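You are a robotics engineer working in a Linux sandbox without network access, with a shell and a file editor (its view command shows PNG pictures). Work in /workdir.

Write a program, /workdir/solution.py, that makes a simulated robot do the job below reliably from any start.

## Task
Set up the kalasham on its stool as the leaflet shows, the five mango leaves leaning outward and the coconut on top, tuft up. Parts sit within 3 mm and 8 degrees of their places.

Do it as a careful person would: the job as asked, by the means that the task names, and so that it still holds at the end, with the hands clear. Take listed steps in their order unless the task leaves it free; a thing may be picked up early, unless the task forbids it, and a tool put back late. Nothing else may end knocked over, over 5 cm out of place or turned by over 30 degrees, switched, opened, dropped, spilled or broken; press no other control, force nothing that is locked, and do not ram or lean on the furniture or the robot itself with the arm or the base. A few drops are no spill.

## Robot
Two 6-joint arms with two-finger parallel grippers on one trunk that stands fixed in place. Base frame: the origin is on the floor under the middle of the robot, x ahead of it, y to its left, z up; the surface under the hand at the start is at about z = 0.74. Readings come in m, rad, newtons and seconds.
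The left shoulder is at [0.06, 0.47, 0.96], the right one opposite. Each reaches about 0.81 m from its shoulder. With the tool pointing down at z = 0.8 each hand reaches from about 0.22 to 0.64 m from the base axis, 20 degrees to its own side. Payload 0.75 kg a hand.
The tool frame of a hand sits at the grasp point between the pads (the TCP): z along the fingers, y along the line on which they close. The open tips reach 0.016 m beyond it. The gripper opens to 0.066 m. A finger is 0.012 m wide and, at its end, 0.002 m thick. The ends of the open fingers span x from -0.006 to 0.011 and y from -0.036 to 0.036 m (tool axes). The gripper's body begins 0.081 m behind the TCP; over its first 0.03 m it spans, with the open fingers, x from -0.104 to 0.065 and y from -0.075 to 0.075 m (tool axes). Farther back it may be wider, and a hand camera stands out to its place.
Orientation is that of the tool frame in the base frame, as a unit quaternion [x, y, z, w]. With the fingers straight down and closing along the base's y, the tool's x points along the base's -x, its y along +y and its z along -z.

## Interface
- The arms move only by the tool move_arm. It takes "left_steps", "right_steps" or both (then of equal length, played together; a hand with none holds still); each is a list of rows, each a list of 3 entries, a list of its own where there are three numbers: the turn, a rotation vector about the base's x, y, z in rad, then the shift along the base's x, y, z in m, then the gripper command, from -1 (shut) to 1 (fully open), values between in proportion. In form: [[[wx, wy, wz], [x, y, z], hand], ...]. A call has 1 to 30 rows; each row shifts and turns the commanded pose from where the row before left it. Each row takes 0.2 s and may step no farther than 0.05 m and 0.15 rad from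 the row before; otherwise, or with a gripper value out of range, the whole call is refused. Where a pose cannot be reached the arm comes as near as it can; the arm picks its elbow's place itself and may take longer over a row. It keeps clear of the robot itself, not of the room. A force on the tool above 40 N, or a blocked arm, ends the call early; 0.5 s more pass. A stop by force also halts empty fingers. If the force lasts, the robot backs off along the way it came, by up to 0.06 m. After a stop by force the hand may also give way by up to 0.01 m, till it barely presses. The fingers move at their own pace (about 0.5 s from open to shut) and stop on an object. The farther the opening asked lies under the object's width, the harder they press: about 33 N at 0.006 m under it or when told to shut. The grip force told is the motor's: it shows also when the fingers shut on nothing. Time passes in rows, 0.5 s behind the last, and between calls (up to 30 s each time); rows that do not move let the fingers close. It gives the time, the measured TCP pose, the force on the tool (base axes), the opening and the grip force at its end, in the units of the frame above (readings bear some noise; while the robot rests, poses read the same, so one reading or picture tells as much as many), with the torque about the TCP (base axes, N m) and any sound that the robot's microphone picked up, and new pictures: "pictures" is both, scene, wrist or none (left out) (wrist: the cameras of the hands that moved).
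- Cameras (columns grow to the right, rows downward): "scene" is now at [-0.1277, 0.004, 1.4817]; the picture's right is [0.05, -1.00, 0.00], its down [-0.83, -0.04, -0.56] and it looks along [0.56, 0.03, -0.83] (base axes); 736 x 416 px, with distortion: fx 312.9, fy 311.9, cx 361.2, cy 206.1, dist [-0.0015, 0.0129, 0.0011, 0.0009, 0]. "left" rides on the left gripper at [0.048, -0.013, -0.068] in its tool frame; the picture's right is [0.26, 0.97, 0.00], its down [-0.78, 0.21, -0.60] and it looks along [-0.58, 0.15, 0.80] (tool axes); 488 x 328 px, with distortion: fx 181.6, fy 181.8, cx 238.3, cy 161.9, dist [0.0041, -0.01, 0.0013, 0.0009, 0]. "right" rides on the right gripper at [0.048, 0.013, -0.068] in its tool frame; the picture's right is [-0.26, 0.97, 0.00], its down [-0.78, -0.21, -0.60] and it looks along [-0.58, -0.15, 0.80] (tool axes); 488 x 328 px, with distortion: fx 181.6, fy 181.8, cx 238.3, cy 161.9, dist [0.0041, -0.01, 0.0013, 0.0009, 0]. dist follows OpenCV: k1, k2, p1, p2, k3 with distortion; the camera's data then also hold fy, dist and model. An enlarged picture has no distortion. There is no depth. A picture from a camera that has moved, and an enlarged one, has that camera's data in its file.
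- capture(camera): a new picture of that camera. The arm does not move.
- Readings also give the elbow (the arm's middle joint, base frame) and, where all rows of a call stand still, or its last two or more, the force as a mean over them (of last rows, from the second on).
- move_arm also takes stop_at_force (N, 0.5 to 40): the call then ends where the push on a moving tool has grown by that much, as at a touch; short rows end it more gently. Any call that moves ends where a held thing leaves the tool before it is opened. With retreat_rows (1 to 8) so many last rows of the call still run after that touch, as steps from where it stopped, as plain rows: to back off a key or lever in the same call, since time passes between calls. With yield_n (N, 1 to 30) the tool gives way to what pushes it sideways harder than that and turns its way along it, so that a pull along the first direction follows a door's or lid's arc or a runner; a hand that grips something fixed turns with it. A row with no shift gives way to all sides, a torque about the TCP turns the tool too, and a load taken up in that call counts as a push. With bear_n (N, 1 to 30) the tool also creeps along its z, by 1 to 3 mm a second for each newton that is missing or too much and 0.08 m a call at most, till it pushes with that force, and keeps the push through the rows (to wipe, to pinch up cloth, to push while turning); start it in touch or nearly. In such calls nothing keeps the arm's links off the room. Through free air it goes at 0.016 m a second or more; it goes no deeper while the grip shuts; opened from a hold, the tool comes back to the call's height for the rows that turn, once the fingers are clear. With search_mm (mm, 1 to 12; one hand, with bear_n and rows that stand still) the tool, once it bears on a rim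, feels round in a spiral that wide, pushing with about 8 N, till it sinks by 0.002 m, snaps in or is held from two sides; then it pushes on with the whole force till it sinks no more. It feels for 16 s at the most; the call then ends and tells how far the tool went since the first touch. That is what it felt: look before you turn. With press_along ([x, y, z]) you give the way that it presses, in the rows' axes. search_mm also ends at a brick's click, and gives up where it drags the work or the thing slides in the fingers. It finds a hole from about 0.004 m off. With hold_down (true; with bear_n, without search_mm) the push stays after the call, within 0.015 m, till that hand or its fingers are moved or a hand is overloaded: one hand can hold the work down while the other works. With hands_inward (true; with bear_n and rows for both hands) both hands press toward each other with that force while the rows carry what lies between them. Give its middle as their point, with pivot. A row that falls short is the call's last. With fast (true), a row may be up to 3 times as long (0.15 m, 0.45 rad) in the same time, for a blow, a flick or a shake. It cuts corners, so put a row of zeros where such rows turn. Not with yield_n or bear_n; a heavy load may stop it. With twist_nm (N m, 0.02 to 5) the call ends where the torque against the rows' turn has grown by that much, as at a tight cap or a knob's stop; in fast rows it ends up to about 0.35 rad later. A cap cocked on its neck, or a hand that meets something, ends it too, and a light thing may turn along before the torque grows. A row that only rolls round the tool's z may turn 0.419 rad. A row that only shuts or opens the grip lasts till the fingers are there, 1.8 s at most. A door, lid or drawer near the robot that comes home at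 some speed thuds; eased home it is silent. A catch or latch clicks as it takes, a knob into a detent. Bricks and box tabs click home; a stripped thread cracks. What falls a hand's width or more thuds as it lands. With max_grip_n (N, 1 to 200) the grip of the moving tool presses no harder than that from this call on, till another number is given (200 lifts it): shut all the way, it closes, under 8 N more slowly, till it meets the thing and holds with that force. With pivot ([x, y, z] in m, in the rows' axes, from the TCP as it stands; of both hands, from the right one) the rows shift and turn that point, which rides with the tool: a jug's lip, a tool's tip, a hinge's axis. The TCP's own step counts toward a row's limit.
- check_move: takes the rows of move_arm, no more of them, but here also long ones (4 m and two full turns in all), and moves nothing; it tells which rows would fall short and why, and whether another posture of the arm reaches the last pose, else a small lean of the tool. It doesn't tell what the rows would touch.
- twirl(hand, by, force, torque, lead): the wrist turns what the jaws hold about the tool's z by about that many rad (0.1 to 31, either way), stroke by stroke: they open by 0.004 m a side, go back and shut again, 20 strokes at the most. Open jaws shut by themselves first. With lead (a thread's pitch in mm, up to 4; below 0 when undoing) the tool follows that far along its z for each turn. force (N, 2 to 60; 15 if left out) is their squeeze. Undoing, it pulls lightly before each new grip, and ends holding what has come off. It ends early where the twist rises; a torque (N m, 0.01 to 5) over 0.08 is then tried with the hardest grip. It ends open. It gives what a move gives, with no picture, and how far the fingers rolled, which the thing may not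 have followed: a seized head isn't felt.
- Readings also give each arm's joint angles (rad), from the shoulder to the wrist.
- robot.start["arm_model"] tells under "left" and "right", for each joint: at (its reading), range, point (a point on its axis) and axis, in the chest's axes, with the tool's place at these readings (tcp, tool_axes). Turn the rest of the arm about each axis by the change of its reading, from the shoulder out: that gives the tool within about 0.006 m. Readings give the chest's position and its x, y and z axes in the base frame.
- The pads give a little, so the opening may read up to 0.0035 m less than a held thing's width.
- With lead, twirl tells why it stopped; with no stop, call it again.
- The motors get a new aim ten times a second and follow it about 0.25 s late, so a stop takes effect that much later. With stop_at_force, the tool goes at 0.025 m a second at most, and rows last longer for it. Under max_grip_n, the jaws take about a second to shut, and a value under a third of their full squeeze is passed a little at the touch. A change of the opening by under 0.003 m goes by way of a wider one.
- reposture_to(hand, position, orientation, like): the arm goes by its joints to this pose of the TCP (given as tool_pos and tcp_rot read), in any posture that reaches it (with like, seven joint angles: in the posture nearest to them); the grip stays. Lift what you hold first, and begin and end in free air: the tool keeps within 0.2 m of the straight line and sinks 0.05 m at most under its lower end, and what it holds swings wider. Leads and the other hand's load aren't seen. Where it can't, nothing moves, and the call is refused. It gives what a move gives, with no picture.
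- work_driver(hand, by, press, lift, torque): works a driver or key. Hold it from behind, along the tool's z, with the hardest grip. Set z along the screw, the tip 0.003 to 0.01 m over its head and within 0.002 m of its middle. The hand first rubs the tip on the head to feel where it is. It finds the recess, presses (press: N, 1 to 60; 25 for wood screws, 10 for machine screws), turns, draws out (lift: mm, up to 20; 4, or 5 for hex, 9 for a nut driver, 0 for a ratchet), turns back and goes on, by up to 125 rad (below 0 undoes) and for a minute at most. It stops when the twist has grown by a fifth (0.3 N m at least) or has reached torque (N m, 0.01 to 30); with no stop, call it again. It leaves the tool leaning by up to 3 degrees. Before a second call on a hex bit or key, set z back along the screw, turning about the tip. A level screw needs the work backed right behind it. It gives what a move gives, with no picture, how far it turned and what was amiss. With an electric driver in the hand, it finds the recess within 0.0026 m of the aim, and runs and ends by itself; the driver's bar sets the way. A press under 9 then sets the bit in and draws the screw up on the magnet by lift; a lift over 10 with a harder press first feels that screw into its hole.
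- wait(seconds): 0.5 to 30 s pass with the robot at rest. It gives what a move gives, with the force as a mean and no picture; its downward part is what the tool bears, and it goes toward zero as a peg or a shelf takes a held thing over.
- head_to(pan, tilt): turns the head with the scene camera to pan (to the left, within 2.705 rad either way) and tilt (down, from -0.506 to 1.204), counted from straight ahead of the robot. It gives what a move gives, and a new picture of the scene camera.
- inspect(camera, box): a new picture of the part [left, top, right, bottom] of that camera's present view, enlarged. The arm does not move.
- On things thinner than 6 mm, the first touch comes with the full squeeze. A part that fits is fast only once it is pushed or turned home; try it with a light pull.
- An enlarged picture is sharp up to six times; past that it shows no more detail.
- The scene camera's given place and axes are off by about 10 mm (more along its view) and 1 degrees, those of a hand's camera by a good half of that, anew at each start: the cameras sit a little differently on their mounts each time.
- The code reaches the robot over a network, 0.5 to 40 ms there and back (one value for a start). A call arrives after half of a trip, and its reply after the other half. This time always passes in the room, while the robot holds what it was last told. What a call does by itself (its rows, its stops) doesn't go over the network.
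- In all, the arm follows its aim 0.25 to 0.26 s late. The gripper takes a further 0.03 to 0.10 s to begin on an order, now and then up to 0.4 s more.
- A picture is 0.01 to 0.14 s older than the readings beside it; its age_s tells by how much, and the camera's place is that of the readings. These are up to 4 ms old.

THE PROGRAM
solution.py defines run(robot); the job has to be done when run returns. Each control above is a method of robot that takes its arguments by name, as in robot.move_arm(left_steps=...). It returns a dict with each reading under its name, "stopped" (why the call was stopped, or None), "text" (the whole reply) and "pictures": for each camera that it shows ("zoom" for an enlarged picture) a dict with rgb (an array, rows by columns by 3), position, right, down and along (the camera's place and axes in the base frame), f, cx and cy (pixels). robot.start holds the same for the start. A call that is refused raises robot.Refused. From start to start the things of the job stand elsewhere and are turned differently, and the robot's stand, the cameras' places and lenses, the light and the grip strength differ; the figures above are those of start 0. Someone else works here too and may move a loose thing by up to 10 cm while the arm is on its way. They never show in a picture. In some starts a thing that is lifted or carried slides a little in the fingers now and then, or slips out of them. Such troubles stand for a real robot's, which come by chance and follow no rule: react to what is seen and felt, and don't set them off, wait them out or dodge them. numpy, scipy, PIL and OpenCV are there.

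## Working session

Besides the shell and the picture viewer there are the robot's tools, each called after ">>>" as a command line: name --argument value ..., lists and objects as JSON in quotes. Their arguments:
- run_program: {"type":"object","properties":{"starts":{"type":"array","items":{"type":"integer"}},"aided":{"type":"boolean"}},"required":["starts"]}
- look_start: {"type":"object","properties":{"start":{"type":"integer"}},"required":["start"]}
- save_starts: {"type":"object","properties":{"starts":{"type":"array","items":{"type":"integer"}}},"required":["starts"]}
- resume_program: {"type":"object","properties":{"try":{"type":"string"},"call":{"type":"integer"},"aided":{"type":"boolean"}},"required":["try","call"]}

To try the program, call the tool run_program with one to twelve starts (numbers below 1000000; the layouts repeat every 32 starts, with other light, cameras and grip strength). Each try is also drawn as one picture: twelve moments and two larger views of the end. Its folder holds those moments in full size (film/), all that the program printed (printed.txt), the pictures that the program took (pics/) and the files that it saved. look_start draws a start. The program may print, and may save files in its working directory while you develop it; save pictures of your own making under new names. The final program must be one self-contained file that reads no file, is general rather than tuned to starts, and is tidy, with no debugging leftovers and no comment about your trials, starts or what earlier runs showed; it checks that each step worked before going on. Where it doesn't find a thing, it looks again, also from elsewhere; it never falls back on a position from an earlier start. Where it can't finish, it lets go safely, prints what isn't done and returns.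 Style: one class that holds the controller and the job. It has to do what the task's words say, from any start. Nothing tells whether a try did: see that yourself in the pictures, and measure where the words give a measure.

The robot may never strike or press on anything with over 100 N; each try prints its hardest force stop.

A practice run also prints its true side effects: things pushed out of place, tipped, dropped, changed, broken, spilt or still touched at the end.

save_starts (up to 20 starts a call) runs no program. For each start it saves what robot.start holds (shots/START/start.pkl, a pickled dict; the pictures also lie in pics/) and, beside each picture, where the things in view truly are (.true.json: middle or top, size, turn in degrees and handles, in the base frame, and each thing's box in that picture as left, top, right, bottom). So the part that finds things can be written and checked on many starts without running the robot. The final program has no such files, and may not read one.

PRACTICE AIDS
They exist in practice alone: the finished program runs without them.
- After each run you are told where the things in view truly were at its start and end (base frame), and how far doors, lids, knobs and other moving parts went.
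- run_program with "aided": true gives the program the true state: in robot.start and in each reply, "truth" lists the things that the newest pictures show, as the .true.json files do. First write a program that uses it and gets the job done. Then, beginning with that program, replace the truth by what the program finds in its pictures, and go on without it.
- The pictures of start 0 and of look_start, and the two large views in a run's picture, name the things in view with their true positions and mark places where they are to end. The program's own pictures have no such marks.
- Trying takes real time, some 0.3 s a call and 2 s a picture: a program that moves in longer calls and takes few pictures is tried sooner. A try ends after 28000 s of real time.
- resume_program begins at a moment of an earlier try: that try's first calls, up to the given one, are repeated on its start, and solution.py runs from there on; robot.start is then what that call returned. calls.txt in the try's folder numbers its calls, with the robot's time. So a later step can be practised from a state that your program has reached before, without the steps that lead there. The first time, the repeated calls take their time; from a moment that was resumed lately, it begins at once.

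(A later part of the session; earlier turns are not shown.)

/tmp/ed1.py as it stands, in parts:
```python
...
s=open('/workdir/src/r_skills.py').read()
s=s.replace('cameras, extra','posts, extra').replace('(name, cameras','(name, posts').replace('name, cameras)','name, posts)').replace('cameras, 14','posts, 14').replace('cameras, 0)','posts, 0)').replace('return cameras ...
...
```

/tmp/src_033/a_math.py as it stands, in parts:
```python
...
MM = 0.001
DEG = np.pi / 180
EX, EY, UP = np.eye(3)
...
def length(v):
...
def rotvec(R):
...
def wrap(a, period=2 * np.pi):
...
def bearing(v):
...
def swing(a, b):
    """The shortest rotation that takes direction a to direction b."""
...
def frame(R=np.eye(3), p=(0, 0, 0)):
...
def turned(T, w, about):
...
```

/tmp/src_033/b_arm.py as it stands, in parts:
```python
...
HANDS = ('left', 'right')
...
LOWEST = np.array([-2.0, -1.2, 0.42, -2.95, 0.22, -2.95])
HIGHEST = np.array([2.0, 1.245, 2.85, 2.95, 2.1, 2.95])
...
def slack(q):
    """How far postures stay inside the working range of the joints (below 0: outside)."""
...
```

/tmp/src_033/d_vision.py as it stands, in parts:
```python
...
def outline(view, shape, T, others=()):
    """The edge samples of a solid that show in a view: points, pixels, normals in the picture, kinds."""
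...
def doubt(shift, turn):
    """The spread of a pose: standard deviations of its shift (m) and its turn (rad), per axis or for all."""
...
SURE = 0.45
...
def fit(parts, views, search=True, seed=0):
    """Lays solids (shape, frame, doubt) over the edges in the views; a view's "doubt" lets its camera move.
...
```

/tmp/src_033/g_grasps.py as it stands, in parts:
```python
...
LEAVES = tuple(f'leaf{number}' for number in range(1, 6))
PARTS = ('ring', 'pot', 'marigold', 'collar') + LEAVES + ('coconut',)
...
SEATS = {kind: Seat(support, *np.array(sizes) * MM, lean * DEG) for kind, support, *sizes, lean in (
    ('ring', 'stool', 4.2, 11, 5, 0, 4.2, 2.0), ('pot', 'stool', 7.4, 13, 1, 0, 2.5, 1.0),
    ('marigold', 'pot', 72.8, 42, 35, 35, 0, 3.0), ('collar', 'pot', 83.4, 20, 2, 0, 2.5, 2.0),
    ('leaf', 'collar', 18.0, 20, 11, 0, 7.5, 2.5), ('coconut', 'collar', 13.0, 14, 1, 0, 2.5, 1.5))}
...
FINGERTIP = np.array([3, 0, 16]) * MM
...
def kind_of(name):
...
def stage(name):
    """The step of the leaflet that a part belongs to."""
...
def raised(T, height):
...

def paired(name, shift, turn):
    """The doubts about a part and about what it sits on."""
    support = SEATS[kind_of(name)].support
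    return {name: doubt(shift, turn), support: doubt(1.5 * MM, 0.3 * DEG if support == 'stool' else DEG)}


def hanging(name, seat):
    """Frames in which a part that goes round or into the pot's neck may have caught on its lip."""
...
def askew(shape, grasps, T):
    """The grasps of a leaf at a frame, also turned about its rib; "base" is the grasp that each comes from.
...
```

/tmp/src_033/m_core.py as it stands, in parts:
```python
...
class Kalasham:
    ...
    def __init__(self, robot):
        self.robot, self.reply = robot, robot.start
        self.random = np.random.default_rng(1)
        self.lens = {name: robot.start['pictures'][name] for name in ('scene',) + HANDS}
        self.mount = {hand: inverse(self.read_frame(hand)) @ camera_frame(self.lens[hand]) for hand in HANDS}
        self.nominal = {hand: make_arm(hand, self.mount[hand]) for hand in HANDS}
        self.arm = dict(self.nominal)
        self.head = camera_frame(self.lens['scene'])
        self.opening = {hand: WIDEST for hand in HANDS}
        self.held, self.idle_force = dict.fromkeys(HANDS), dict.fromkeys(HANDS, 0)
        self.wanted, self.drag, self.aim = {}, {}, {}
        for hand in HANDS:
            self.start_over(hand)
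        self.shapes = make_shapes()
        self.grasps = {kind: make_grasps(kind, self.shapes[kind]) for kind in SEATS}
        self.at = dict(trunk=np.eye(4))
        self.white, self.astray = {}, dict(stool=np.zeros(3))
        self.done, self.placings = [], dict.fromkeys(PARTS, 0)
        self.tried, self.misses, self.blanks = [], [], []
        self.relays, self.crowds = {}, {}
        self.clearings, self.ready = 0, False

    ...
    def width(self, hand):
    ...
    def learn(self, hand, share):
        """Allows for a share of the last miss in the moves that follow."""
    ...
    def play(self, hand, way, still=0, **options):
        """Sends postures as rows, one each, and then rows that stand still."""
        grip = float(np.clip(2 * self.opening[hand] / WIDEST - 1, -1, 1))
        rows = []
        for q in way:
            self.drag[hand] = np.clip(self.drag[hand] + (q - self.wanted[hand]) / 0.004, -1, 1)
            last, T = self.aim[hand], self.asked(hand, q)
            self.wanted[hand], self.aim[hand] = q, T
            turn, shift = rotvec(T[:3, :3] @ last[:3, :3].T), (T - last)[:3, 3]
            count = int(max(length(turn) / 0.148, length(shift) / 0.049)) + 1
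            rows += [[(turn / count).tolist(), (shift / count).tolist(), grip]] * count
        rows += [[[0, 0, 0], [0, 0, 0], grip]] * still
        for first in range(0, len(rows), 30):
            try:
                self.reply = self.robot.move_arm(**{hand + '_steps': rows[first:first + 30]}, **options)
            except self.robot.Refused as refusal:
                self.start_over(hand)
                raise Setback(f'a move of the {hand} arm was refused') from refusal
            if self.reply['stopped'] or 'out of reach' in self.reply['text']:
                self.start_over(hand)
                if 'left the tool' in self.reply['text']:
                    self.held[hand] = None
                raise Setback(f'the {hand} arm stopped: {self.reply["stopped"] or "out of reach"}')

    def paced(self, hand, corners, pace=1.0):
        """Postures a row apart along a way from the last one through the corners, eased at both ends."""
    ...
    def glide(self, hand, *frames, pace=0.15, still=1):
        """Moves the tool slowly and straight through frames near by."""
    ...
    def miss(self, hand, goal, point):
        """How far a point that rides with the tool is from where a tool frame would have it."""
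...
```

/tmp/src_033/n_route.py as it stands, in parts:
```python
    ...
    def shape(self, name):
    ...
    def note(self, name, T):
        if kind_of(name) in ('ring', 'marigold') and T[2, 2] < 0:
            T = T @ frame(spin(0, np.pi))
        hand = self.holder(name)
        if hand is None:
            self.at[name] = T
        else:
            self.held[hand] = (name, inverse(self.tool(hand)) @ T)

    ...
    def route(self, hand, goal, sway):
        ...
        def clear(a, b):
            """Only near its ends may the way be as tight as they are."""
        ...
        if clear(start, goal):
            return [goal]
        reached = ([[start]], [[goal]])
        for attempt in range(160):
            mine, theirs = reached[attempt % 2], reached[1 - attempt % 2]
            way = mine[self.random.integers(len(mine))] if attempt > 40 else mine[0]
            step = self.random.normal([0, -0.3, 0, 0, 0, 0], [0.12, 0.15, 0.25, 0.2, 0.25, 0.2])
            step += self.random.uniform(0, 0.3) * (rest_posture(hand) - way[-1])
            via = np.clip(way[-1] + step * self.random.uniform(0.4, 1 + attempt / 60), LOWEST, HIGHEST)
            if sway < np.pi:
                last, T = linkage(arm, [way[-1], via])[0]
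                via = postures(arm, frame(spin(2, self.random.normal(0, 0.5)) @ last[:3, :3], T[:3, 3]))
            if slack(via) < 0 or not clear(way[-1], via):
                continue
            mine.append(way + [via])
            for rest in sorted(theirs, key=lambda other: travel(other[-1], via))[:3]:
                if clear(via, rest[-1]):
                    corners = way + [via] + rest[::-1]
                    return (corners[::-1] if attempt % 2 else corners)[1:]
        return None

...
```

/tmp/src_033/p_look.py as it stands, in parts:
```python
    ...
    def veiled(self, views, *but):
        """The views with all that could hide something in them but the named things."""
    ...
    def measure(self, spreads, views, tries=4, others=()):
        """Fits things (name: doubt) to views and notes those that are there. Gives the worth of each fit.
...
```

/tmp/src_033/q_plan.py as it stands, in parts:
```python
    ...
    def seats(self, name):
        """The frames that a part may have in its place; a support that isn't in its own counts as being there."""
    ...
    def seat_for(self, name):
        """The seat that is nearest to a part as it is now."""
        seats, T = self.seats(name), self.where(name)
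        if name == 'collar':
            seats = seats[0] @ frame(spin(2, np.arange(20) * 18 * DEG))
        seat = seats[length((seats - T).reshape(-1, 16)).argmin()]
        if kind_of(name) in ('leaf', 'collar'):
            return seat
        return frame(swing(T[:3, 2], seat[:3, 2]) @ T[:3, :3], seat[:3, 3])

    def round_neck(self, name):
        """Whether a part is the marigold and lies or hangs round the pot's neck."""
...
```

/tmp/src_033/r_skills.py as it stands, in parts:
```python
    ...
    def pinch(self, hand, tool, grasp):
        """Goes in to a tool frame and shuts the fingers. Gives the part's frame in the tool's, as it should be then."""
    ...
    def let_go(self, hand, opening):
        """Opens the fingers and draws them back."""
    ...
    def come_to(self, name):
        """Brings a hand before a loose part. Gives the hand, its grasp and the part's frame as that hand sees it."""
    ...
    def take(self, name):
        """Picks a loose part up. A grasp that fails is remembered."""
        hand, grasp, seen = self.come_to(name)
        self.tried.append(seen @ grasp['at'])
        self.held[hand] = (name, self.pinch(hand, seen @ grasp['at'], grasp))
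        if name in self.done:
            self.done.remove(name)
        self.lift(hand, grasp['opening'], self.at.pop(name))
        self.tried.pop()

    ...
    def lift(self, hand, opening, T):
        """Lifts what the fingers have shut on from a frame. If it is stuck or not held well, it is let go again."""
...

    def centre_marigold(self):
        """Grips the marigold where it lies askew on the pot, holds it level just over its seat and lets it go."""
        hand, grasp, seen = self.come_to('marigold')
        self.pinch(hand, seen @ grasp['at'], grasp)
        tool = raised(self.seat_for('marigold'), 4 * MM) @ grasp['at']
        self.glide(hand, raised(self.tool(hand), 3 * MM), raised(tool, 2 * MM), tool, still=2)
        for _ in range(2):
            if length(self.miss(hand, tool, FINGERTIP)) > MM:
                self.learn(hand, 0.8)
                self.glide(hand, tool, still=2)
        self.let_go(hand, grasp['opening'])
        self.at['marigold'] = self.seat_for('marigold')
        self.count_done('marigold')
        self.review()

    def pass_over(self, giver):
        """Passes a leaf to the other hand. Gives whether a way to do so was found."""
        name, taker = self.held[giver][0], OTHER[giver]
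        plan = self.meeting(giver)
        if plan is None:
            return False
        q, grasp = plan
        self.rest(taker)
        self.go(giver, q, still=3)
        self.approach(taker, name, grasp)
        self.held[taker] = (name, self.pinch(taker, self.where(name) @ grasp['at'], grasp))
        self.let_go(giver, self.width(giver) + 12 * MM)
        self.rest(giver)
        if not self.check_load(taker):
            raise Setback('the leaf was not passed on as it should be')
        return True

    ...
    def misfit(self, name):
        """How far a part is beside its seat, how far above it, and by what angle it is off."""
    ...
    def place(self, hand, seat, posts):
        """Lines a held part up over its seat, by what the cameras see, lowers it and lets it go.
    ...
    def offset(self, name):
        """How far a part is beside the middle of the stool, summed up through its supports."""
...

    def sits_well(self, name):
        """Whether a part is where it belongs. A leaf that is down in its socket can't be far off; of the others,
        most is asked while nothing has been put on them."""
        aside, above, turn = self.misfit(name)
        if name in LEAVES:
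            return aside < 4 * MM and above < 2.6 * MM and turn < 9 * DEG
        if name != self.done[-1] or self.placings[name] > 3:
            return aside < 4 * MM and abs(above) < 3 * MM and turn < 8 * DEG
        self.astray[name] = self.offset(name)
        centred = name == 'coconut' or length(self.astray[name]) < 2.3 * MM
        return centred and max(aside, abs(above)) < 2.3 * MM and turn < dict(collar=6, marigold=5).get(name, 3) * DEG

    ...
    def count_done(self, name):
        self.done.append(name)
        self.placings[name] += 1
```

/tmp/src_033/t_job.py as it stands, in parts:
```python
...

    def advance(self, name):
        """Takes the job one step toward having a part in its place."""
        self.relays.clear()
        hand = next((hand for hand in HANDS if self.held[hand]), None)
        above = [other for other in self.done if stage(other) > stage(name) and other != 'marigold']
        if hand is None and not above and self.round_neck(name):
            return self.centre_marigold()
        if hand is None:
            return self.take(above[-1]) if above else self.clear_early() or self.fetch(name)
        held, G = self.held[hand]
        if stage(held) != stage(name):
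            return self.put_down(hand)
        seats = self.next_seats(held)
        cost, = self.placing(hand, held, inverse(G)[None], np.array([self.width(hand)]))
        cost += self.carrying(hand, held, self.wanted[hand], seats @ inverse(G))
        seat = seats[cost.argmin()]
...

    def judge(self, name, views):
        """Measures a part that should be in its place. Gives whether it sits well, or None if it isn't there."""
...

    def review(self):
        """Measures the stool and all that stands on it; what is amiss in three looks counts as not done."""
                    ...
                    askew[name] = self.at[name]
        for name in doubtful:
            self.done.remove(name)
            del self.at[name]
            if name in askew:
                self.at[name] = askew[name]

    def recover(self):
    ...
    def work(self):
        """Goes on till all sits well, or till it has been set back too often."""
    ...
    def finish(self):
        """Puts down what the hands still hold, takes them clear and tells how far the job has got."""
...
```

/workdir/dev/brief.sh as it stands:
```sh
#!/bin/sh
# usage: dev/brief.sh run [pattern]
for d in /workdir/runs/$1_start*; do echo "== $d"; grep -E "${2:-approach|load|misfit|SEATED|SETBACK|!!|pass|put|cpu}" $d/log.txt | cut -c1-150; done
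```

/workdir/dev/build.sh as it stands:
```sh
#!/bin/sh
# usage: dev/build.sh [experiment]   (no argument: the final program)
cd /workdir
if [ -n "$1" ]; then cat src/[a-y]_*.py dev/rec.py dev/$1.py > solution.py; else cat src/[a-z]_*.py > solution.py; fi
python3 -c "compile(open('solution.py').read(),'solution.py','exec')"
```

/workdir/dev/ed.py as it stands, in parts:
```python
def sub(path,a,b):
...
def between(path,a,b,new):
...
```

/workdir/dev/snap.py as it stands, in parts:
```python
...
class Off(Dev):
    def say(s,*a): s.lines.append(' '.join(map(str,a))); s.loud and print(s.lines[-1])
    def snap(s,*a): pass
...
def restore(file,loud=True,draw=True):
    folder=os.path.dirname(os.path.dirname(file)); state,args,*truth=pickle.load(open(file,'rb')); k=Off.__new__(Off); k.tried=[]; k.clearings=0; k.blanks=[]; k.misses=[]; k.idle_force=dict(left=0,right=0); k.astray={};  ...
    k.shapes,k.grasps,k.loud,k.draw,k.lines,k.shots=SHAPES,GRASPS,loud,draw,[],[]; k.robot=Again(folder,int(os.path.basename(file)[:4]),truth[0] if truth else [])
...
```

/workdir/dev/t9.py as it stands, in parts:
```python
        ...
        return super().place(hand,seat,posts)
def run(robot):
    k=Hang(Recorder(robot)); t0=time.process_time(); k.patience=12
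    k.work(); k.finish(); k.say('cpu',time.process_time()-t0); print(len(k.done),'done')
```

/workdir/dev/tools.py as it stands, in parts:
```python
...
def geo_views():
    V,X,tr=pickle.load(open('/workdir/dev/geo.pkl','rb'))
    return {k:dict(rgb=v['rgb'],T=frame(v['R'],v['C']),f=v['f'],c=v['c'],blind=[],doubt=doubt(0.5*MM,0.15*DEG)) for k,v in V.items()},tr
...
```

```bash
cd /workdir && cat > /tmp/e1.py <<'EOF'
import sys; sys.path.insert(0,'/workdir/dev')
from ed import *
# ---- judge / review
between('t_job.py','    def advance(self, name):','        if hand is None:\n            return self.take(above', '''    def advance(self, name):
        """Takes the job one step toward having a part in its place."""
        self.relays.clear()
        hand = next((hand for hand in HANDS if self.held[hand]), None)
        if hand is None and name == 'marigold' and name not in self.at:
            # Before it is sought on the table: it may be round the pot's neck already.
            self.at[name] = self.seats(name)[0]
            self.count_done(name)
            self.review()
            if name in self.at:
                return None
        above = [other for other in self.done if stage(other) > stage(name) and other != 'marigold']
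        if hand is None and self.round_neck(name):
            return self.centre_marigold()
''')
between('t_job.py','    def judge(self, name, views):','    def review(self):','''    def turn_crown(self, views):
        """Finds how the collar is turned, together with the leaves that stand in it."""
        crown = ['collar'] + [leaf for leaf in LEAVES if leaf in self.done]
        views, centre = self.veiled(views, *crown), self.at['collar'][:3, 3]

        def match(turn):
            frames = [turned(self.at[name], turn * UP, centre) for name in crown]
            results, _ = fit([(self.shape(name), T, doubt(MM, 1.5 * DEG)) for name, T in zip(crown, frames)], views, False)
            return np.mean([result['match'] for result in results]) + 0.03 * (turn == 0)

        turn = max(np.arange(-8, 8) * 4.5 * DEG, key=match)
        self.at.update({name: turned(self.at[name], turn * UP, centre) for name in crown})

    def judge(self, name, views):
        """Measures a part that should be in its place. Gives whether it sits well, or None if it isn't there."""
        support = SEATS[kind_of(name)].support
        if support not in self.at or name == 'pot' and 'ring' not in self.at:
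            return None
        if name == 'collar':
            self.turn_crown(views)
        self.at[name] = self.seat_for(name) if name in LEAVES else levelled(self.at[name], self.seat_for(name))
        shown = [outline(view, self.shape(name), self.at[name])[0] for view in self.veiled(views, name)]
        if sum(map(len, shown)) < 45:
            return True
        laden = name == 'pot' and 'collar' in self.done
        spreads = {name: doubt(2.5 * MM, (0.5 if laden else 4) * DEG), support: doubt(0.5 * MM, 0.2 * DEG)}
        others = [] if any(stage(other) > stage(name) for other in self.done) else hanging(name, self.at[name])
        worth, _ = self.measure(spreads, self.veiled(views, name, support), 5, others)
        return self.sits_well(name) if worth > SURE else None

''')
sub('t_job.py','''        for name in doubtful:
            self.done.remove(name)
            del self.at[name]
            if name in askew:
                self.at[name] = askew[name]
''','''        highest = max([stage(name) for name in self.done if name not in doubtful], default=0)
        for name in doubtful:
            # What bears a part that sits well must be there, even if it can't be made out.
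            if name in askew or name in LEAVES or stage(name) >= highest:
                self.done.remove(name)
                del self.at[name]
        self.at.update({name: T for name, T in askew.items() if name not in self.done})
''')
sub('t_job.py','''                self.held[hand] = None
        if all(self.held.values()):''','''                self.held[hand] = None
            elif not self.held[hand] and not self.opening[hand]:
                self.let_go(hand, self.width(hand) + 10 * MM)
        if all(self.held.values()):''')
sub('g_grasps.py','def paired(','''def levelled(T, seat):
    """A frame brought onto a seat by the least turn."""
    return frame(swing(T[:3, 2], seat[:3, 2]) @ T[:3, :3], seat[:3, 3])


def paired(''')
sub('q_plan.py','''        if kind_of(name) in ('leaf', 'collar'):
            return seat
        return frame(swing(T[:3, 2], seat[:3, 2]) @ T[:3, :3], seat[:3, 3])''','''        return seat if kind_of(name) in ('leaf', 'collar') else levelled(T, seat)''')
# ---- sits_well
between('r_skills.py','    def sits_well(self, name):','        self.astray[name] = self.offset(name)','''    def sits_well(self, name):
        """Whether a part is where it belongs. A leaf that is down in its socket can't be far off; of the others,
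        most is asked just after they have been put there, when they are seen best."""
        aside, above, turn = self.misfit(name)
        if name in LEAVES:
            return aside < 4 * MM and above < (4 if 'coconut' in self.done else 2.6) * MM and turn < 9 * DEG
        if name != self.latest or self.placings[name] > 3:
            return aside < 5 * MM and -6 * MM < above < 3.5 * MM and turn < 9.5 * DEG
''')
sub('r_skills.py','''        self.placings[name] += 1''','''        self.latest = name
        self.placings[name] += 1''')
sub('m_core.py',"self.done, self.placings = [], dict.fromkeys(PARTS, 0)","self.done, self.latest, self.placings = [], None, dict.fromkeys(PARTS, 0)")
# ---- marigold
between('r_skills.py','    def centre_marigold(self):','    def pass_over(self','''    def centre_marigold(self):
        """Grips the marigold where it lies askew on the pot, levels it round the neck and lets it go over its seat."""
        self.count_done('marigold')
        hand, grasp, seen = self.come_to('marigold')
        self.pinch(hand, seen @ grasp['at'], grasp)
        seat = self.seat_for('marigold')
        tilts = np.linspace(rotvec(seen[:3, :3] @ seat[:3, :3].T), 0, 5)
        way = [raised(turned(seat, tilt, seat[:3, 3]), (6 + 44 * np.sin(length(tilt))) * MM) @ grasp['at'] for tilt in tilts]
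        tool = raised(way[-1], -2 * MM)
        self.glide(hand, raised(self.tool(hand), 3 * MM), *way, tool, still=2)
        for _ in range(2):
            if MM < length(self.miss(hand, tool, FINGERTIP)) < 4 * MM:
                self.learn(hand, 0.8)
                self.glide(hand, tool, still=2)
        self.let_go(hand, grasp['opening'])
        self.review()

''')
sub('r_skills.py','''        if name in self.done:
            self.done.remove(name)
        self.lift(''','''        if name == 'pot' and self.round_neck('marigold'):
            del self.at['marigold']
        self.done = [other for other in self.done if other != name and other in self.at]
        self.lift(''')
# ---- route
sub('n_route.py',"via = np.clip(way[-1] + step * self.random.uniform(0.4, 1 + attempt / 60), LOWEST, HIGHEST)","via = np.clip(way[-1] + step * self.random.uniform(0.4, 1 + attempt / 60), LOWEST + 0.2, HIGHEST - 0.1)")
sub('n_route.py',"            if slack(via) < 0 or not clear(way[-1], via):","            if slack(via) < 0.05 or via[2] < LOWEST[2] + 0.18 or not clear(way[-1], via):")
sub('/workdir/dev/snap.py',"k.tried=[];","k.tried=[]; k.latest=None;")
EOF
python3 /tmp/e1.py && cat dev/tools.py | head -20 && dev/build.sh t9 && echo ok
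```

```text
import pickle, time, glob, sys, os
_src=''.join(open(f).read() for f in sorted(glob.glob('/workdir/src/[a-y]_*.py'))); open('/tmp/lib.py','w').write(_src); exec(compile(_src,'/tmp/lib.py','exec'))
np.set_printoptions(precision=3, suppress=True, linewidth=170)
from mont import mont
def overlay(view,items,s=2,crop=None,pad=15):
    im=cv2.resize(np.ascontiguousarray(view['rgb'][...,::-1]),None,fx=s,fy=s,interpolation=cv2.INTER_CUBIC); al=[]
    for k,(shape,T) in enumerate(items):
        P,uv,n,kind=outline(view,shape,T,[it for j,it in enumerate(items) if j!=k]); al.append(uv)
        for p,nn,kk in zip(uv,n,kind):
            q=(p+0.5)*s-0.5
            cv2.circle(im,tuple(int(x*16) for x in q),16,[(255,255,0),(255,0,255),(255,255,255)][min(kk,2)],-1,cv2.LINE_AA,4)
            if kk==1 and crop=='n': cv2.line(im,tuple(int(x) for x in q),tuple(int(x) for x in q+nn*6),(255,0,255))
    if crop and sum(len(a) for a in al):
        a=np.vstack(al); c=(a.min(0)+a.max(0))/2; h=(a.max(0)-a.min(0)).max()/2+pad
        im=cv2.getRectSubPix(im,(int(2*h*s),int(2*h*s)),tuple(map(float,c*s)))
    return im
def geo_views():
    V,X,tr=pickle.load(open('/workdir/dev/geo.pkl','rb'))
    return {k:dict(rgb=v['rgb'],T=frame(v['R'],v['C']),f=v['f'],c=v['c'],blind=[],doubt=doubt(0.5*MM,0.15*DEG)) for k,v in V.items()},tr
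def shapefit(make,params,sig,T,views,rounds=5,spread=None):
ok
```

```bash
cd /workdir && export OMP_NUM_THREADS=1 OPENBLAS_NUM_THREADS=1 && cat > dev/v1.py <<'EOF'
from snap import *
class T(Off):
    def turn_crown(s,views):
        t=time.time(); a=s.at['collar'].copy(); super().turn_crown(views); s.say('TURN %.1f  %.1fs'%(wrap(bearing(s.at['collar'][:3,0])-bearing(a[:3,0]))/DEG,time.time()-t))
for f in sys.argv[1:]:
    k,_=restore(f,loud=False,draw=False); k.__class__=T; print('==',f,k.done); k.latest=k.done[-1] if k.done else None
    try: k.review()
    except Exception as e: k.say('EXC',repr(e))
    print('\n'.join(l[:150] for l in k.lines if 'fit stool' not in l and not (l.startswith('  fit') and False)))
EOF
python3 dev/v1.py runs/033_start266/snap/0674_review.pkl 2>&1 | tail -50
```

```text
== runs/033_start266/snap/0674_review.pkl ['ring', 'pot', 'marigold', 'collar', 'leaf5', 'leaf4', 'leaf1', 'leaf2', 'leaf3', 'coconut']
review
  posts 2
  fit pot 0.50 0.78/71 0.68/30 0.71/36 moved 1.5mm 0.1° err[-2  0  2] tilt 0/0
  misfit pot [-1.  -1.3 -0.3] 0.1°
  fit marigold 0.63 0.76/50 0.66/13 0.47/15 moved 1.9mm 1.1° err[-2  0  1] tilt 1/2
  fit pot 0.44 0.77/72 0.58/21 0.73/34 moved 0.1mm 0.0° err[-2  0  2] tilt 0/0
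  misfit marigold [ 1.1 -1.5  0. ] 1.1°
TURN 0.0  7.1s
  fit collar 0.64 0.77/175 0.60/95 0.64/84 moved 1.5mm 0.8° err[-1  0  1] tilt 1/0
  fit pot 0.44 0.78/72 0.41/20 0.78/35 moved 0.0mm 0.0° err[-2  0  2] tilt 0/0
  misfit collar [ 0.3 -1.1 -0.6] 2.4°
  fit leaf5 0.68 0.81/61 0.79/61 0.79/47 moved 2.0mm 2.3° err[-2  0  0] tilt 3/4
  fit collar 0.62 0.76/176 0.54/95 0.61/81 moved 0.1mm 0.0° err[-1  0  1] tilt 1/0
  misfit leaf5 [ 0.1 -0.1  0.7] 2.3°
  fit leaf4 0.76 0.94/61 0.51/10 0.82/54 moved 2.9mm 2.9° err[-3 -1  0] tilt 3/4
  fit collar 0.64 0.77/176 0.61/95 0.63/82 moved 0.1mm 0.0° err[-1  0  1] tilt 1/0
  misfit leaf4 [-0.2  0.5  0.1] 3.0°
  fit leaf1 0.69 0.90/56 0.71/37 0.73/53 moved 2.5mm 2.3° err[-2  0  0] tilt 3/4
  fit collar 0.64 0.77/176 0.61/95 0.65/83 moved 0.0mm 0.0° err[-1  0  1] tilt 1/0
  misfit leaf1 [ 0.4 -0.8  1.1] 2.4°
  fit leaf2 0.73 0.85/51 0.89/54 0.90/4 moved 3.8mm 2.7° err[-1 -1  0] tilt 2/4
  fit collar 0.62 0.76/174 0.53/94 0.64/82 moved 0.1mm 0.0° err[-1  0  1] tilt 1/0
  misfit leaf2 [ 0.6  1.6 -0.3] 3.0°
  fit leaf3 0.64 0.61/45 0.73/55 0.79/57 moved 1.8mm 2.1° err[1 0 0] tilt 2/4
  fit collar 0.63 0.75/176 0.61/87 0.59/83 moved 0.1mm 0.0° err[-1  0  1] tilt 1/0
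  misfit leaf3 [ 0.2 -0.  -0.1] 2.9°
  fit coconut 0.75 0.86/153 0.79/142 0.73/135 moved 1.5mm 1.1° err[-1 -1  2] tilt 1/1
  fit collar 0.65 0.76/181 0.53/86 0.66/82 moved 0.1mm 0.0° err[-1  0  1] tilt 1/0
  misfit coconut [-0.4 -0.8  1.4] 1.1°
reviewed ['ring', 'pot', 'marigold', 'collar', 'leaf5', 'leaf4', 'leaf1', 'leaf2', 'leaf3', 'coconut']
```

```bash
cd /workdir && export OMP_NUM_THREADS=1 OPENBLAS_NUM_THREADS=1 && cat > dev/v2.py <<'EOF'
from snap import *
class Stop(Exception): pass
class T(Off):
    def turn_crown(s,views):
        at=dict(s.at); crown=['collar']+[l for l in LEAVES if l in s.done]; out=[]
        for leaves in (True,False):
          done=s.done[:]
          if not leaves:
              if len(crown)>1: continue
          for d in (0,7,-16,29):
            s.at=dict(at); s.at.update({n:turned(at[n],d*DEG*UP,at['collar'][:3,3]) for n in crown})
            super().turn_crown(views); out.append('%d->%.1f'%(d,wrap(bearing(s.at['collar'][:3,0])-bearing(at['collar'][:3,0]))/DEG))
          break
        print(len(crown),out); raise Stop
for f in sys.argv[1:]:
    k,_=restore(f,loud=False,draw=False); k.__class__=T; k.latest=k.done[-1] if k.done else None
    if 'collar' not in k.done: continue
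    print('==',f,end=' ')
    try: k.review()
    except Stop: pass
    except Exception as e: print('EXC',repr(e))
EOF
(python3 dev/v2.py runs/033_start266/snap/0{491,547}_review.pkl runs/033_start266/snap/{0834,0915,0963,1350}_review.pkl > /tmp/o1.txt 2>&1 &  python3 dev/v2.py runs/033_start283/snap/*_review.pkl > /tmp/o2.txt 2>&1; wait); cat /tmp/o1.txt /tmp/o2.txt
```

```text
== runs/033_start266/snap/0491_review.pkl 5 ['0->0.0', '7->2.5', '-16->2.0', '29->2.0']
== runs/033_start266/snap/0547_review.pkl 6 ['0->0.0', '7->2.5', '-16->2.0', '29->2.0']
== runs/033_start266/snap/0834_review.pkl 1 ['0->0.0', '7->-2.0', '-16->2.0', '29->2.0']
== runs/033_start266/snap/0915_review.pkl 1 ['0->-27.0', '7->-29.0', '-16->-29.5', '29->29.0']
== runs/033_start266/snap/1350_review.pkl 4 ['0->0.0', '7->-2.0', '-16->-2.5', '29->-2.5']
== runs/033_start283/snap/0598_review.pkl 5 ['0->0.0', '7->2.5', '-16->2.0', '29->2.0']
== runs/033_start283/snap/0678_review.pkl 6 ['0->0.0', '7->-2.0', '-16->2.0', '29->2.0']
== runs/033_start283/snap/0782_review.pkl 6 ['0->0.0', '7->-2.0', '-16->2.0', '29->2.0']
```

```bash
cd /workdir && python3 - <<'EOF'
s=open('dev/t9.py').read()
s=s.replace("def run(robot):","""    def advance(k,name):
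        if name=='collar': raise StopIteration
        return super().advance(name)
def run(robot):""").replace("k.work(); k.finish();","\n    with suppress(StopIteration): k.work()\n    k.finish();").replace("k.patience=12\n    \n","k.patience=6\n")
open('dev/t10.py','w').write(s)
EOF
tail -8 dev/t10.py; dev/build.sh t10
```

```text
        return super().place(hand,seat,posts)
    def advance(k,name):
        if name=='collar': raise StopIteration
        return super().advance(name)
def run(robot):
    k=Hang(Recorder(robot)); t0=time.process_time(); k.patience=6
    with suppress(StopIteration): k.work()
    k.finish(); k.say('cpu',time.process_time()-t0); print(len(k.done),'done')
```

>>> run_program --starts '[279,262,300,301]' --aided true

```text
start 279: the program ran to its end; ended at 400 s after 214 calls; force stops 0; side effects: none; picture: runs/034_start279/film.png
truly, at the start (base frame, m): kalasham stool middle [0.473, -0.053, 0.764], turned -165.0 degrees; brass pot ring middle [0.324, -0.01, 0.757], turned -170.0 degrees; kalasham pot middle [0.576, 0.12, 0.798], turned -90.0 degrees; marigold ring middle [0.416, 0.28, 0.757], turned 133.0 degrees; brass leaf collar middle [0.418, -0.229, 0.765], turned -90.0 degrees; enamel mango leaf middle [0.436, -0.338, 0.751], turned 159.0 degrees; enamel mango leaf middle [0.606, 0.024, 0.751], turned -139.0 degrees; enamel mango leaf middle [0.596, -0.214, 0.751], turned 46.0 degrees; enamel mango leaf middle [0.453, -0.437, 0.747], turned 152.0 degrees; enamel mango leaf middle [0.54, -0.5, 0.741], turned -174.0 degrees; turmeric coconut middle [0.621, 0.472, 0.773], turned -17.0 degrees; red felt board middle [0.505, -0.054, 0.753], turned -90.0 degrees
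truly, at the end (base frame, m): kalasham stool middle [0.473, -0.053, 0.764], turned -165.0 degrees; brass pot ring middle [0.473, -0.053, 0.783], turned 96.0 degrees; kalasham pot middle [0.474, -0.052, 0.835], turned -112.0 degrees; marigold ring middle [0.473, -0.054, 0.859], turned -140.0 degrees; brass leaf collar middle [0.418, -0.229, 0.765], turned -90.0 degrees; enamel mango leaf middle [0.436, -0.338, 0.751], turned 159.0 degrees; enamel mango leaf middle [0.606, 0.024, 0.751], turned -139.0 degrees; enamel mango leaf middle [0.596, -0.214, 0.751], turned 46.0 degrees; enamel mango leaf middle [0.453, -0.437, 0.747], turned 152.0 degrees; enamel mango leaf middle [0.54, -0.5, 0.741], turned -174.0 degrees; turmeric coconut middle [0.621, 0.472, 0.773], turned -17.0 degrees
3 done

start 262: the program ran to its end; ended at 475 s after 266 calls; force stops 0; side effects: none; picture: runs/034_start262/film.png
truly, at the start (base frame, m): kalasham stool middle [0.389, -0.063, 0.764], turned -145.0 degrees; brass pot ring middle [0.31, 0.108, 0.76], turned 71.0 degrees; kalasham pot middle [0.466, 0.117, 0.798], turned 89.0 degrees; marigold ring middle [0.437, 0.297, 0.757], turned -169.0 degrees; brass leaf collar middle [0.318, -0.265, 0.765], turned -88.0 degrees; enamel mango leaf middle [0.53, -0.251, 0.751], turned -64.0 degrees; enamel mango leaf middle [0.519, -0.138, 0.751], turned 6.0 degrees; enamel mango leaf middle [0.384, -0.41, 0.751], turned 101.0 degrees; enamel mango leaf middle [0.518, -0.415, 0.746], turned -86.0 degrees; enamel mango leaf middle [0.608, -0.336, 0.747], turned 179.0 degrees; turmeric coconut middle [0.608, 0.253, 0.817], turned 73.0 degrees; red felt board middle [0.45, -0.06, 0.753], turned -90.0 degrees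; kalasham leaflet middle [0.743, -0.047, 0.873], turned -91.0 degrees
truly, at the end (base frame, m): kalasham stool middle [0.389, -0.063, 0.764], turned -145.0 degrees; brass pot ring middle [0.389, -0.064, 0.783], turned 178.0 degrees; kalasham pot middle [0.389, -0.065, 0.835], turned 58.0 degrees; marigold ring middle [0.388, -0.064, 0.859], turned -126.0 degrees; brass leaf collar middle [0.318, -0.265, 0.765], turned -88.0 degrees; enamel mango leaf middle [0.53, -0.251, 0.751], turned -64.0 degrees; enamel mango leaf middle [0.519, -0.138, 0.751], turned 6.0 degrees; enamel mango leaf middle [0.384, -0.41, 0.751], turned 101.0 degrees; enamel mango leaf middle [0.518, -0.415, 0.746], turned -97.0 degrees; enamel mango leaf middle [0.608, -0.336, 0.747], turned 179.0 degrees; turmeric coconut middle [0.608, 0.253, 0.817], turned 73.0 degrees
3 done

start 300: the program ran to its end; ended at 415 s after 241 calls; force stops 0; side effects: none; picture: runs/034_start300/film.png
truly, at the start (base frame, m): kalasham stool middle [0.497, 0.004, 0.764], turned 85.0 degrees; brass pot ring middle [0.275, -0.063, 0.757], turned 71.0 degrees; kalasham pot middle [0.52, 0.165, 0.798], turned -90.0 degrees; marigold ring middle [0.365, 0.357, 0.757], turned -62.0 degrees; brass leaf collar middle [0.332, -0.213, 0.765], turned -62.0 degrees; enamel mango leaf middle [0.601, -0.325, 0.747], turned 108.0 degrees; enamel mango leaf middle [0.389, -0.369, 0.751], turned 149.0 degrees; enamel mango leaf middle [0.597, -0.418, 0.741], turned -2.0 degrees; enamel mango leaf middle [0.52, -0.203, 0.761], turned -173.0 degrees; enamel mango leaf middle [0.468, -0.412, 0.747], turned -7.0 degrees; turmeric coconut middle [0.545, 0.375, 0.817], turned -111.0 degrees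; red felt board middle [0.45, -0.01, 0.753], turned -90.0 degrees
truly, at the end (base frame, m): kalasham stool middle [0.497, 0.004, 0.764], turned 85.0 degrees; brass pot ring middle [0.497, 0.003, 0.783], turned -70.0 degrees; kalasham pot middle [0.496, 0.003, 0.835], turned -112.0 degrees; marigold ring middle [0.498, 0.002, 0.859], turned 50.0 degrees; brass leaf collar middle [0.332, -0.213, 0.765], turned -62.0 degrees; enamel mango leaf middle [0.601, -0.325, 0.747], turned 108.0 degrees; enamel mango leaf middle [0.389, -0.369, 0.751], turned 149.0 degrees; enamel mango leaf middle [0.597, -0.418, 0.741], turned -2.0 degrees; enamel mango leaf middle [0.52, -0.203, 0.761], turned -173.0 degrees; enamel mango leaf middle [0.468, -0.412, 0.747], turned -7.0 degrees; turmeric coconut middle [0.545, 0.375, 0.817], turned -111.0 degrees
3 done

start 301: the program ran to its end; ended at 442 s after 252 calls; force stops 0; side effects: none; picture: runs/034_start301/film.png
truly, at the start (base frame, m): kalasham stool middle [0.495, 0.013, 0.764], turned 92.0 degrees; brass pot ring middle [0.37, 0.16, 0.76], turned 163.0 degrees; kalasham pot middle [0.52, 0.165, 0.798], turned -90.0 degrees; marigold ring middle [0.356, 0.315, 0.757], turned -6.0 degrees; brass leaf collar middle [0.391, -0.15, 0.765], turned -17.0 degrees; enamel mango leaf middle [0.314, 0.005, 0.747], turned 0.0 degrees; enamel mango leaf middle [0.239, -0.068, 0.742], turned 154.0 degrees; enamel mango leaf middle [0.577, -0.219, 0.746], turned 44.0 degrees; enamel mango leaf middle [0.361, -0.261, 0.751], turned 150.0 degrees; enamel mango leaf middle [0.554, -0.397, 0.747], turned 138.0 degrees; turmeric coconut middle [0.488, 0.367, 0.817], turned -116.0 degrees; red felt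 board middle [0.45, -0.01, 0.753], turned -90.0 degrees
truly, at the end (base frame, m): kalasham stool middle [0.494, 0.014, 0.764], turned 92.0 degrees; brass pot ring middle [0.494, 0.014, 0.783], turned -14.0 degrees; kalasham pot middle [0.494, 0.013, 0.835], turned -105.0 degrees; marigold ring middle [0.496, 0.014, 0.859], turned 143.0 degrees; brass leaf collar middle [0.391, -0.15, 0.765], turned -17.0 degrees; enamel mango leaf middle [0.314, 0.005, 0.747], turned 0.0 degrees; enamel mango leaf middle [0.239, -0.068, 0.742], turned 154.0 degrees; enamel mango leaf middle [0.577, -0.219, 0.746], turned 44.0 degrees; enamel mango leaf middle [0.361, -0.261, 0.751], turned 150.0 degrees; enamel mango leaf middle [0.554, -0.397, 0.747], turned 138.0 degrees; turmeric coconut middle [0.488, 0.367, 0.817], turned -116.0 degrees
3 done
```

```bash
cd /workdir; dev/brief.sh 034 "SEATED|SETB|!!|put|CENTRE|HUNG|misfit marigold|cpu|END" | cut -c1-140 | grep -v "misfit" ; for s in 279 262 300 301; do grep -E "misfit marigold" runs/034_start$s/log.txt | tail -3; done
```

```text
== /workdir/runs/034_start262
  91  171s SEATED ring [-0.6  0.8]
 195  324s SEATED pot [-0.9  0.5]
 231  395s HUNG? -30
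 234  395s NOT SEATED marigold [-0.1  3.7]
 234  395s SETBACK Setback: the marigold does not sit well.
 249  440s CENTRE marigold
 266  475s END Not in place: collar, leaf1, leaf2, leaf3, leaf4, leaf5, coconut.
 266  475s cpu 34.850321638
== /workdir/runs/034_start279
 101  181s SEATED ring [0.  0.1]
 141  240s SEATED pot [-0.5  0.3]
 176  310s HUNG? 0
 179  310s NOT SEATED marigold [4.7 0.4]
 179  310s SETBACK Setback: the marigold does not sit well.
 194  354s CENTRE marigold
 214  400s END Not in place: collar, leaf1, leaf2, leaf3, leaf4, leaf5, coconut.
 214  400s cpu 31.682429936
== /workdir/runs/034_start300
 116  193s SEATED ring [ 0.1 -0.9]
 171  266s SEATED pot [-1.  -0.1]
 206  338s HUNG? 30
 209  338s NOT SEATED marigold [-3.5  0.7]
 209  338s SETBACK Setback: the marigold does not sit well.
 224  381s CENTRE marigold
 241  415s END Not in place: collar, leaf1, leaf2, leaf3, leaf4, leaf5, coconut.
 241  415s cpu 28.866941745
== /workdir/runs/034_start301
  93  170s SEATED ring [-0.6  0.1]
 183  278s SEATED pot [-1.   0.6]
 215  343s HUNG? 90
 218  343s NOT SEATED marigold [-2.8 -1.6]
 218  343s SETBACK Setback: the marigold does not sit well.
 234  394s CENTRE marigold
 252  442s END Not in place: collar, leaf1, leaf2, leaf3, leaf4, leaf5, coconut.
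 252  442s cpu 38.758555688
 197  361s   misfit marigold [ 4.8  0.1 20.9] 27.4°
 197  361s   misfit marigold [ 4.8  0.1 20.9] 27.4°
 214  400s   misfit marigold [-1.1 -1.7 -0.2] 2.9°
 252  445s   misfit marigold [ 0.8  3.4 -0.1] 4.7°
 252  445s   misfit marigold [ 0.8  3.4 -0.1] 4.7°
 266  475s   misfit marigold [-0.9  0.2 -0.3] 0.8°
 227  386s   misfit marigold [-3.   1.5  0.9] 2.5°
 227  386s   misfit marigold [-3.   1.5  0.9] 2.5°
 241  415s   misfit marigold [ 1.5 -1.2  0.4] 2.3°
 237  404s   misfit marigold [-1.9 -2.7  0.6] 3.6°
 237  404s   misfit marigold [-1.9 -2.7  0.6] 3.6°
 252  442s   misfit marigold [ 1.1  1.  -0.2] 1.5°
```

```bash
cd /workdir && dev/build.sh t1
```

```text
(no output)
```

>>> run_program --starts '[322,324,325,327,328,343]' --aided true

```text
start 322: the program ran to its end; ended at 1717 s after 984 calls; force stops 0; side effects: none; picture: runs/035_start322/film.png
truly, at the start (base frame, m): kalasham stool middle [0.552, -0.035, 0.764], turned 117.0 degrees; brass pot ring middle [0.449, 0.162, 0.76], turned -173.0 degrees; kalasham pot middle [0.368, 0.051, 0.798], turned -86.0 degrees; marigold ring middle [0.409, 0.324, 0.757], turned -31.0 degrees; brass leaf collar middle [0.429, -0.227, 0.765], turned 94.0 degrees; enamel mango leaf middle [0.328, -0.093, 0.741], turned -90.0 degrees; enamel mango leaf middle [0.612, -0.291, 0.751], turned 155.0 degrees; enamel mango leaf middle [0.6, -0.459, 0.741], turned -60.0 degrees; enamel mango leaf middle [0.583, -0.25, 0.751], turned -40.0 degrees; enamel mango leaf middle [0.507, -0.371, 0.747], turned 60.0 degrees; turmeric coconut middle [0.6, 0.153, 0.817], turned -49.0 degrees; red felt board middle [0.499, -0.003, 0.753], turned -89.0 degrees
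truly, at the end (base frame, m): kalasham stool middle [0.502, -0.055, 0.764], turned 117.0 degrees; brass pot ring middle [0.502, -0.055, 0.783], turned -128.0 degrees; kalasham pot middle [0.502, -0.056, 0.835], turned -108.0 degrees; marigold ring middle [0.502, -0.057, 0.859], turned 66.0 degrees; brass leaf collar middle [0.503, -0.056, 0.885], turned 7.0 degrees; enamel mango leaf middle [0.556, -0.115, 0.932], turned -47.0 degrees; enamel mango leaf middle [0.493, 0.022, 0.932], turned 97.0 degrees; enamel mango leaf middle [0.575, -0.026, 0.932], turned 25.0 degrees; enamel mango leaf middle [0.425, -0.041, 0.932], turned 169.0 degrees; enamel mango leaf middle [0.463, -0.125, 0.932], turned -119.0 degrees; turmeric coconut middle [0.502, -0.056, 0.95], turned -43.0 degrees
10 done

start 324: the program ran to its end; ended at 490 s after 293 calls; force stops 0; side effects: none; picture: runs/035_start324/film.png
truly, at the start (base frame, m): kalasham stool middle [0.503, 0.001, 0.764], turned -173.0 degrees; brass pot ring middle [0.359, 0.061, 0.76], turned -148.0 degrees; kalasham pot middle [0.521, 0.184, 0.798], turned -96.0 degrees; marigold ring middle [0.386, 0.37, 0.757], turned -60.0 degrees; brass leaf collar middle [0.378, -0.232, 0.765], turned -125.0 degrees; enamel mango leaf middle [0.486, -0.116, 0.751], turned 25.0 degrees; enamel mango leaf middle [0.319, -0.044, 0.746], turned -132.0 degrees; enamel mango leaf middle [0.533, -0.302, 0.751], turned -97.0 degrees; enamel mango leaf middle [0.612, -0.237, 0.747], turned -3.0 degrees; enamel mango leaf middle [0.502, -0.417, 0.741], turned -14.0 degrees; turmeric coconut middle [0.548, 0.506, 0.773], turned -160.0 degrees; red felt board middle [0.45, -0.01, 0.753], turned -90.0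 degrees
truly, at the end (base frame, m): kalasham stool middle [0.503, 0.001, 0.764], turned -173.0 degrees; brass pot ring middle [0.502, 0.001, 0.783], turned -64.0 degrees; kalasham pot middle [0.481, 0.136, 0.796], turned 172.0 degrees; marigold ring middle [0.386, 0.37, 0.757], turned -60.0 degrees; brass leaf collar middle [0.378, -0.232, 0.765], turned -125.0 degrees; enamel mango leaf middle [0.486, -0.116, 0.751], turned 25.0 degrees; enamel mango leaf middle [0.319, -0.044, 0.746], turned -133.0 degrees; enamel mango leaf middle [0.533, -0.302, 0.751], turned -97.0 degrees; enamel mango leaf middle [0.612, -0.237, 0.747], turned -3.0 degrees; enamel mango leaf middle [0.502, -0.417, 0.741], turned -14.0 degrees; turmeric coconut middle [0.548, 0.506, 0.773], turned -160.0 degrees
1 done

start 325: the program ran to its end; ended at 1044 s after 608 calls; force stops 0; side effects: none; picture: runs/035_start325/film.png
truly, at the start (base frame, m): kalasham stool middle [0.484, -0.027, 0.764], turned -91.0 degrees; brass pot ring middle [0.298, 0.051, 0.76], turned 1.0 degrees; kalasham pot middle [0.534, 0.166, 0.798], turned -75.0 degrees; marigold ring middle [0.313, 0.262, 0.757], turned -90.0 degrees; brass leaf collar middle [0.349, -0.222, 0.765], turned -5.0 degrees; enamel mango leaf middle [0.503, -0.179, 0.767], turned 127.0 degrees; enamel mango leaf middle [0.326, -0.035, 0.747], turned -9.0 degrees; enamel mango leaf middle [0.529, -0.244, 0.751], turned -52.0 degrees; enamel mango leaf middle [0.566, -0.37, 0.751], turned -97.0 degrees; enamel mango leaf middle [0.391, -0.335, 0.75], turned -180.0 degrees; turmeric coconut middle [0.45, 0.318, 0.817], turned -154.0 degrees; red felt board middle [0.454, -0.027, 0.753], turned -91.0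 degrees
truly, at the end (base frame, m): kalasham stool middle [0.484, -0.027, 0.764], turned -91.0 degrees; brass pot ring middle [0.484, -0.029, 0.783], turned -77.0 degrees; kalasham pot middle [0.484, -0.029, 0.835], turned -108.0 degrees; marigold ring middle [0.483, -0.028, 0.859], turned 134.0 degrees; brass leaf collar middle [0.484, -0.03, 0.885], turned -127.0 degrees; enamel mango leaf middle [0.405, -0.029, 0.932], turned 179.0 degrees; enamel mango leaf middle [0.459, -0.104, 0.932], turned -109.0 degrees; enamel mango leaf middle [0.461, 0.046, 0.932], turned 107.0 degrees; enamel mango leaf middle [0.547, -0.077, 0.932], turned -37.0 degrees; enamel mango leaf middle [0.549, 0.016, 0.932], turned 35.0 degrees; turmeric coconut middle [0.484, -0.029, 0.95], turned -170.0 degrees
10 done

start 327: the program ran to its end; ended at 1063 s after 601 calls; force stops 0; side effects: none; picture: runs/035_start327/film.png
truly, at the start (base frame, m): kalasham stool middle [0.471, 0.012, 0.764], turned 88.0 degrees; brass pot ring middle [0.389, 0.204, 0.76], turned -50.0 degrees; kalasham pot middle [0.522, 0.176, 0.798], turned -90.0 degrees; marigold ring middle [0.371, 0.363, 0.757], turned 142.0 degrees; brass leaf collar middle [0.37, -0.175, 0.765], turned -90.0 degrees; enamel mango leaf middle [0.41, -0.286, 0.751], turned -71.0 degrees; enamel mango leaf middle [0.335, -0.047, 0.751], turned -80.0 degrees; enamel mango leaf middle [0.453, -0.411, 0.754], turned 70.0 degrees; enamel mango leaf middle [0.541, -0.445, 0.742], turned -28.0 degrees; enamel mango leaf middle [0.548, -0.115, 0.751], turned 168.0 degrees; turmeric coconut middle [0.592, 0.385, 0.817], turned -22.0 degrees; red felt board middle [0.453, 0.001, 0.753], turned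 -90.0 degrees
truly, at the end (base frame, m): kalasham stool middle [0.471, 0.013, 0.764], turned 88.0 degrees; brass pot ring middle [0.471, 0.012, 0.783], turned 26.0 degrees; kalasham pot middle [0.471, 0.011, 0.835], turned -79.0 degrees; marigold ring middle [0.471, 0.012, 0.859], turned -131.0 degrees; brass leaf collar middle [0.472, 0.011, 0.885], turned 157.0 degrees; enamel mango leaf middle [0.393, 0.017, 0.932], turned 175.0 degrees; enamel mango leaf middle [0.442, -0.062, 0.932], turned -113.0 degrees; enamel mango leaf middle [0.54, 0.051, 0.932], turned 31.0 degrees; enamel mango leaf middle [0.454, 0.088, 0.932], turned 103.0 degrees; enamel mango leaf middle [0.532, -0.041, 0.932], turned -41.0 degrees; turmeric coconut middle [0.471, 0.011, 0.95], turned -69.0 degrees
10 done

start 328: the program ran to its end; ended at 1641 s after 863 calls; force stops 0; side effects: none; picture: runs/035_start328/film.png
truly, at the start (base frame, m): kalasham stool middle [0.51, -0.078, 0.764], turned -93.0 degrees; brass pot ring middle [0.432, 0.077, 0.76], turned -157.0 degrees; kalasham pot middle [0.553, 0.077, 0.798], turned 88.0 degrees; marigold ring middle [0.395, 0.247, 0.757], turned -4.0 degrees; brass leaf collar middle [0.332, -0.173, 0.763], turned 101.0 degrees; enamel mango leaf middle [0.426, -0.421, 0.747], turned 80.0 degrees; enamel mango leaf middle [0.631, -0.362, 0.747], turned -178.0 degrees; enamel mango leaf middle [0.474, -0.317, 0.767], turned -79.0 degrees; enamel mango leaf middle [0.63, -0.508, 0.741], turned -56.0 degrees; enamel mango leaf middle [0.426, -0.464, 0.746], turned 159.0 degrees; turmeric coconut middle [0.552, 0.431, 0.773], turned 172.0 degrees; red felt board middle [0.5, -0.06, 0.753], turned -90.0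 degrees
truly, at the end (base frame, m): kalasham stool middle [0.513, -0.078, 0.764], turned -94.0 degrees; brass pot ring middle [0.512, -0.078, 0.783], turned -63.0 degrees; kalasham pot middle [0.511, -0.079, 0.835], turned 72.0 degrees; marigold ring middle [0.51, -0.079, 0.859], turned -99.0 degrees; brass leaf collar middle [0.511, -0.08, 0.885], turned 15.0 degrees; enamel mango leaf middle [0.572, -0.13, 0.932], turned -39.0 degrees; enamel mango leaf middle [0.489, -0.004, 0.932], turned 105.0 degrees; enamel mango leaf middle [0.431, -0.076, 0.932], turned 177.0 degrees; enamel mango leaf middle [0.577, -0.037, 0.932], turned 33.0 degrees; enamel mango leaf middle [0.482, -0.154, 0.932], turned -111.0 degrees; turmeric coconut middle [0.511, -0.08, 0.95], turned 93.0 degrees
10 done

start 343: the program ran to its end; ended at 1614 s after 803 calls; force stops 0; side effects: none; picture: runs/035_start343/film.png
truly, at the start (base frame, m): kalasham stool middle [0.473, -0.053, 0.764], turned -165.0 degrees; brass pot ring middle [0.324, -0.01, 0.757], turned -170.0 degrees; kalasham pot middle [0.576, 0.12, 0.798], turned -90.0 degrees; marigold ring middle [0.416, 0.281, 0.757], turned 133.0 degrees; brass leaf collar middle [0.418, -0.229, 0.765], turned -90.0 degrees; enamel mango leaf middle [0.436, -0.338, 0.751], turned 159.0 degrees; enamel mango leaf middle [0.606, 0.024, 0.751], turned -139.0 degrees; enamel mango leaf middle [0.596, -0.214, 0.751], turned 46.0 degrees; enamel mango leaf middle [0.454, -0.436, 0.747], turned 152.0 degrees; enamel mango leaf middle [0.54, -0.5, 0.741], turned -174.0 degrees; turmeric coconut middle [0.621, 0.472, 0.773], turned -17.0 degrees; red felt board middle [0.505, -0.054, 0.753], turned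 -90.0 degrees
truly, at the end (base frame, m): kalasham stool middle [0.472, -0.055, 0.764], turned -165.0 degrees; brass pot ring middle [0.472, -0.055, 0.783], turned 95.0 degrees; kalasham pot middle [0.472, -0.056, 0.835], turned -96.0 degrees; marigold ring middle [0.471, -0.056, 0.859], turned -157.0 degrees; brass leaf collar middle [0.472, -0.055, 0.885], turned 161.0 degrees; enamel mango leaf middle [0.451, 0.021, 0.932], turned 107.0 degrees; enamel mango leaf middle [0.393, -0.054, 0.932], turned 179.0 degrees; enamel mango leaf middle [0.535, -0.104, 0.932], turned -37.0 degrees; enamel mango leaf middle [0.446, -0.13, 0.932], turned -109.0 degrees; enamel mango leaf middle [0.538, -0.011, 0.932], turned 35.0 degrees; turmeric coconut middle [0.473, -0.057, 0.95], turned 178.0 degrees
10 done
```

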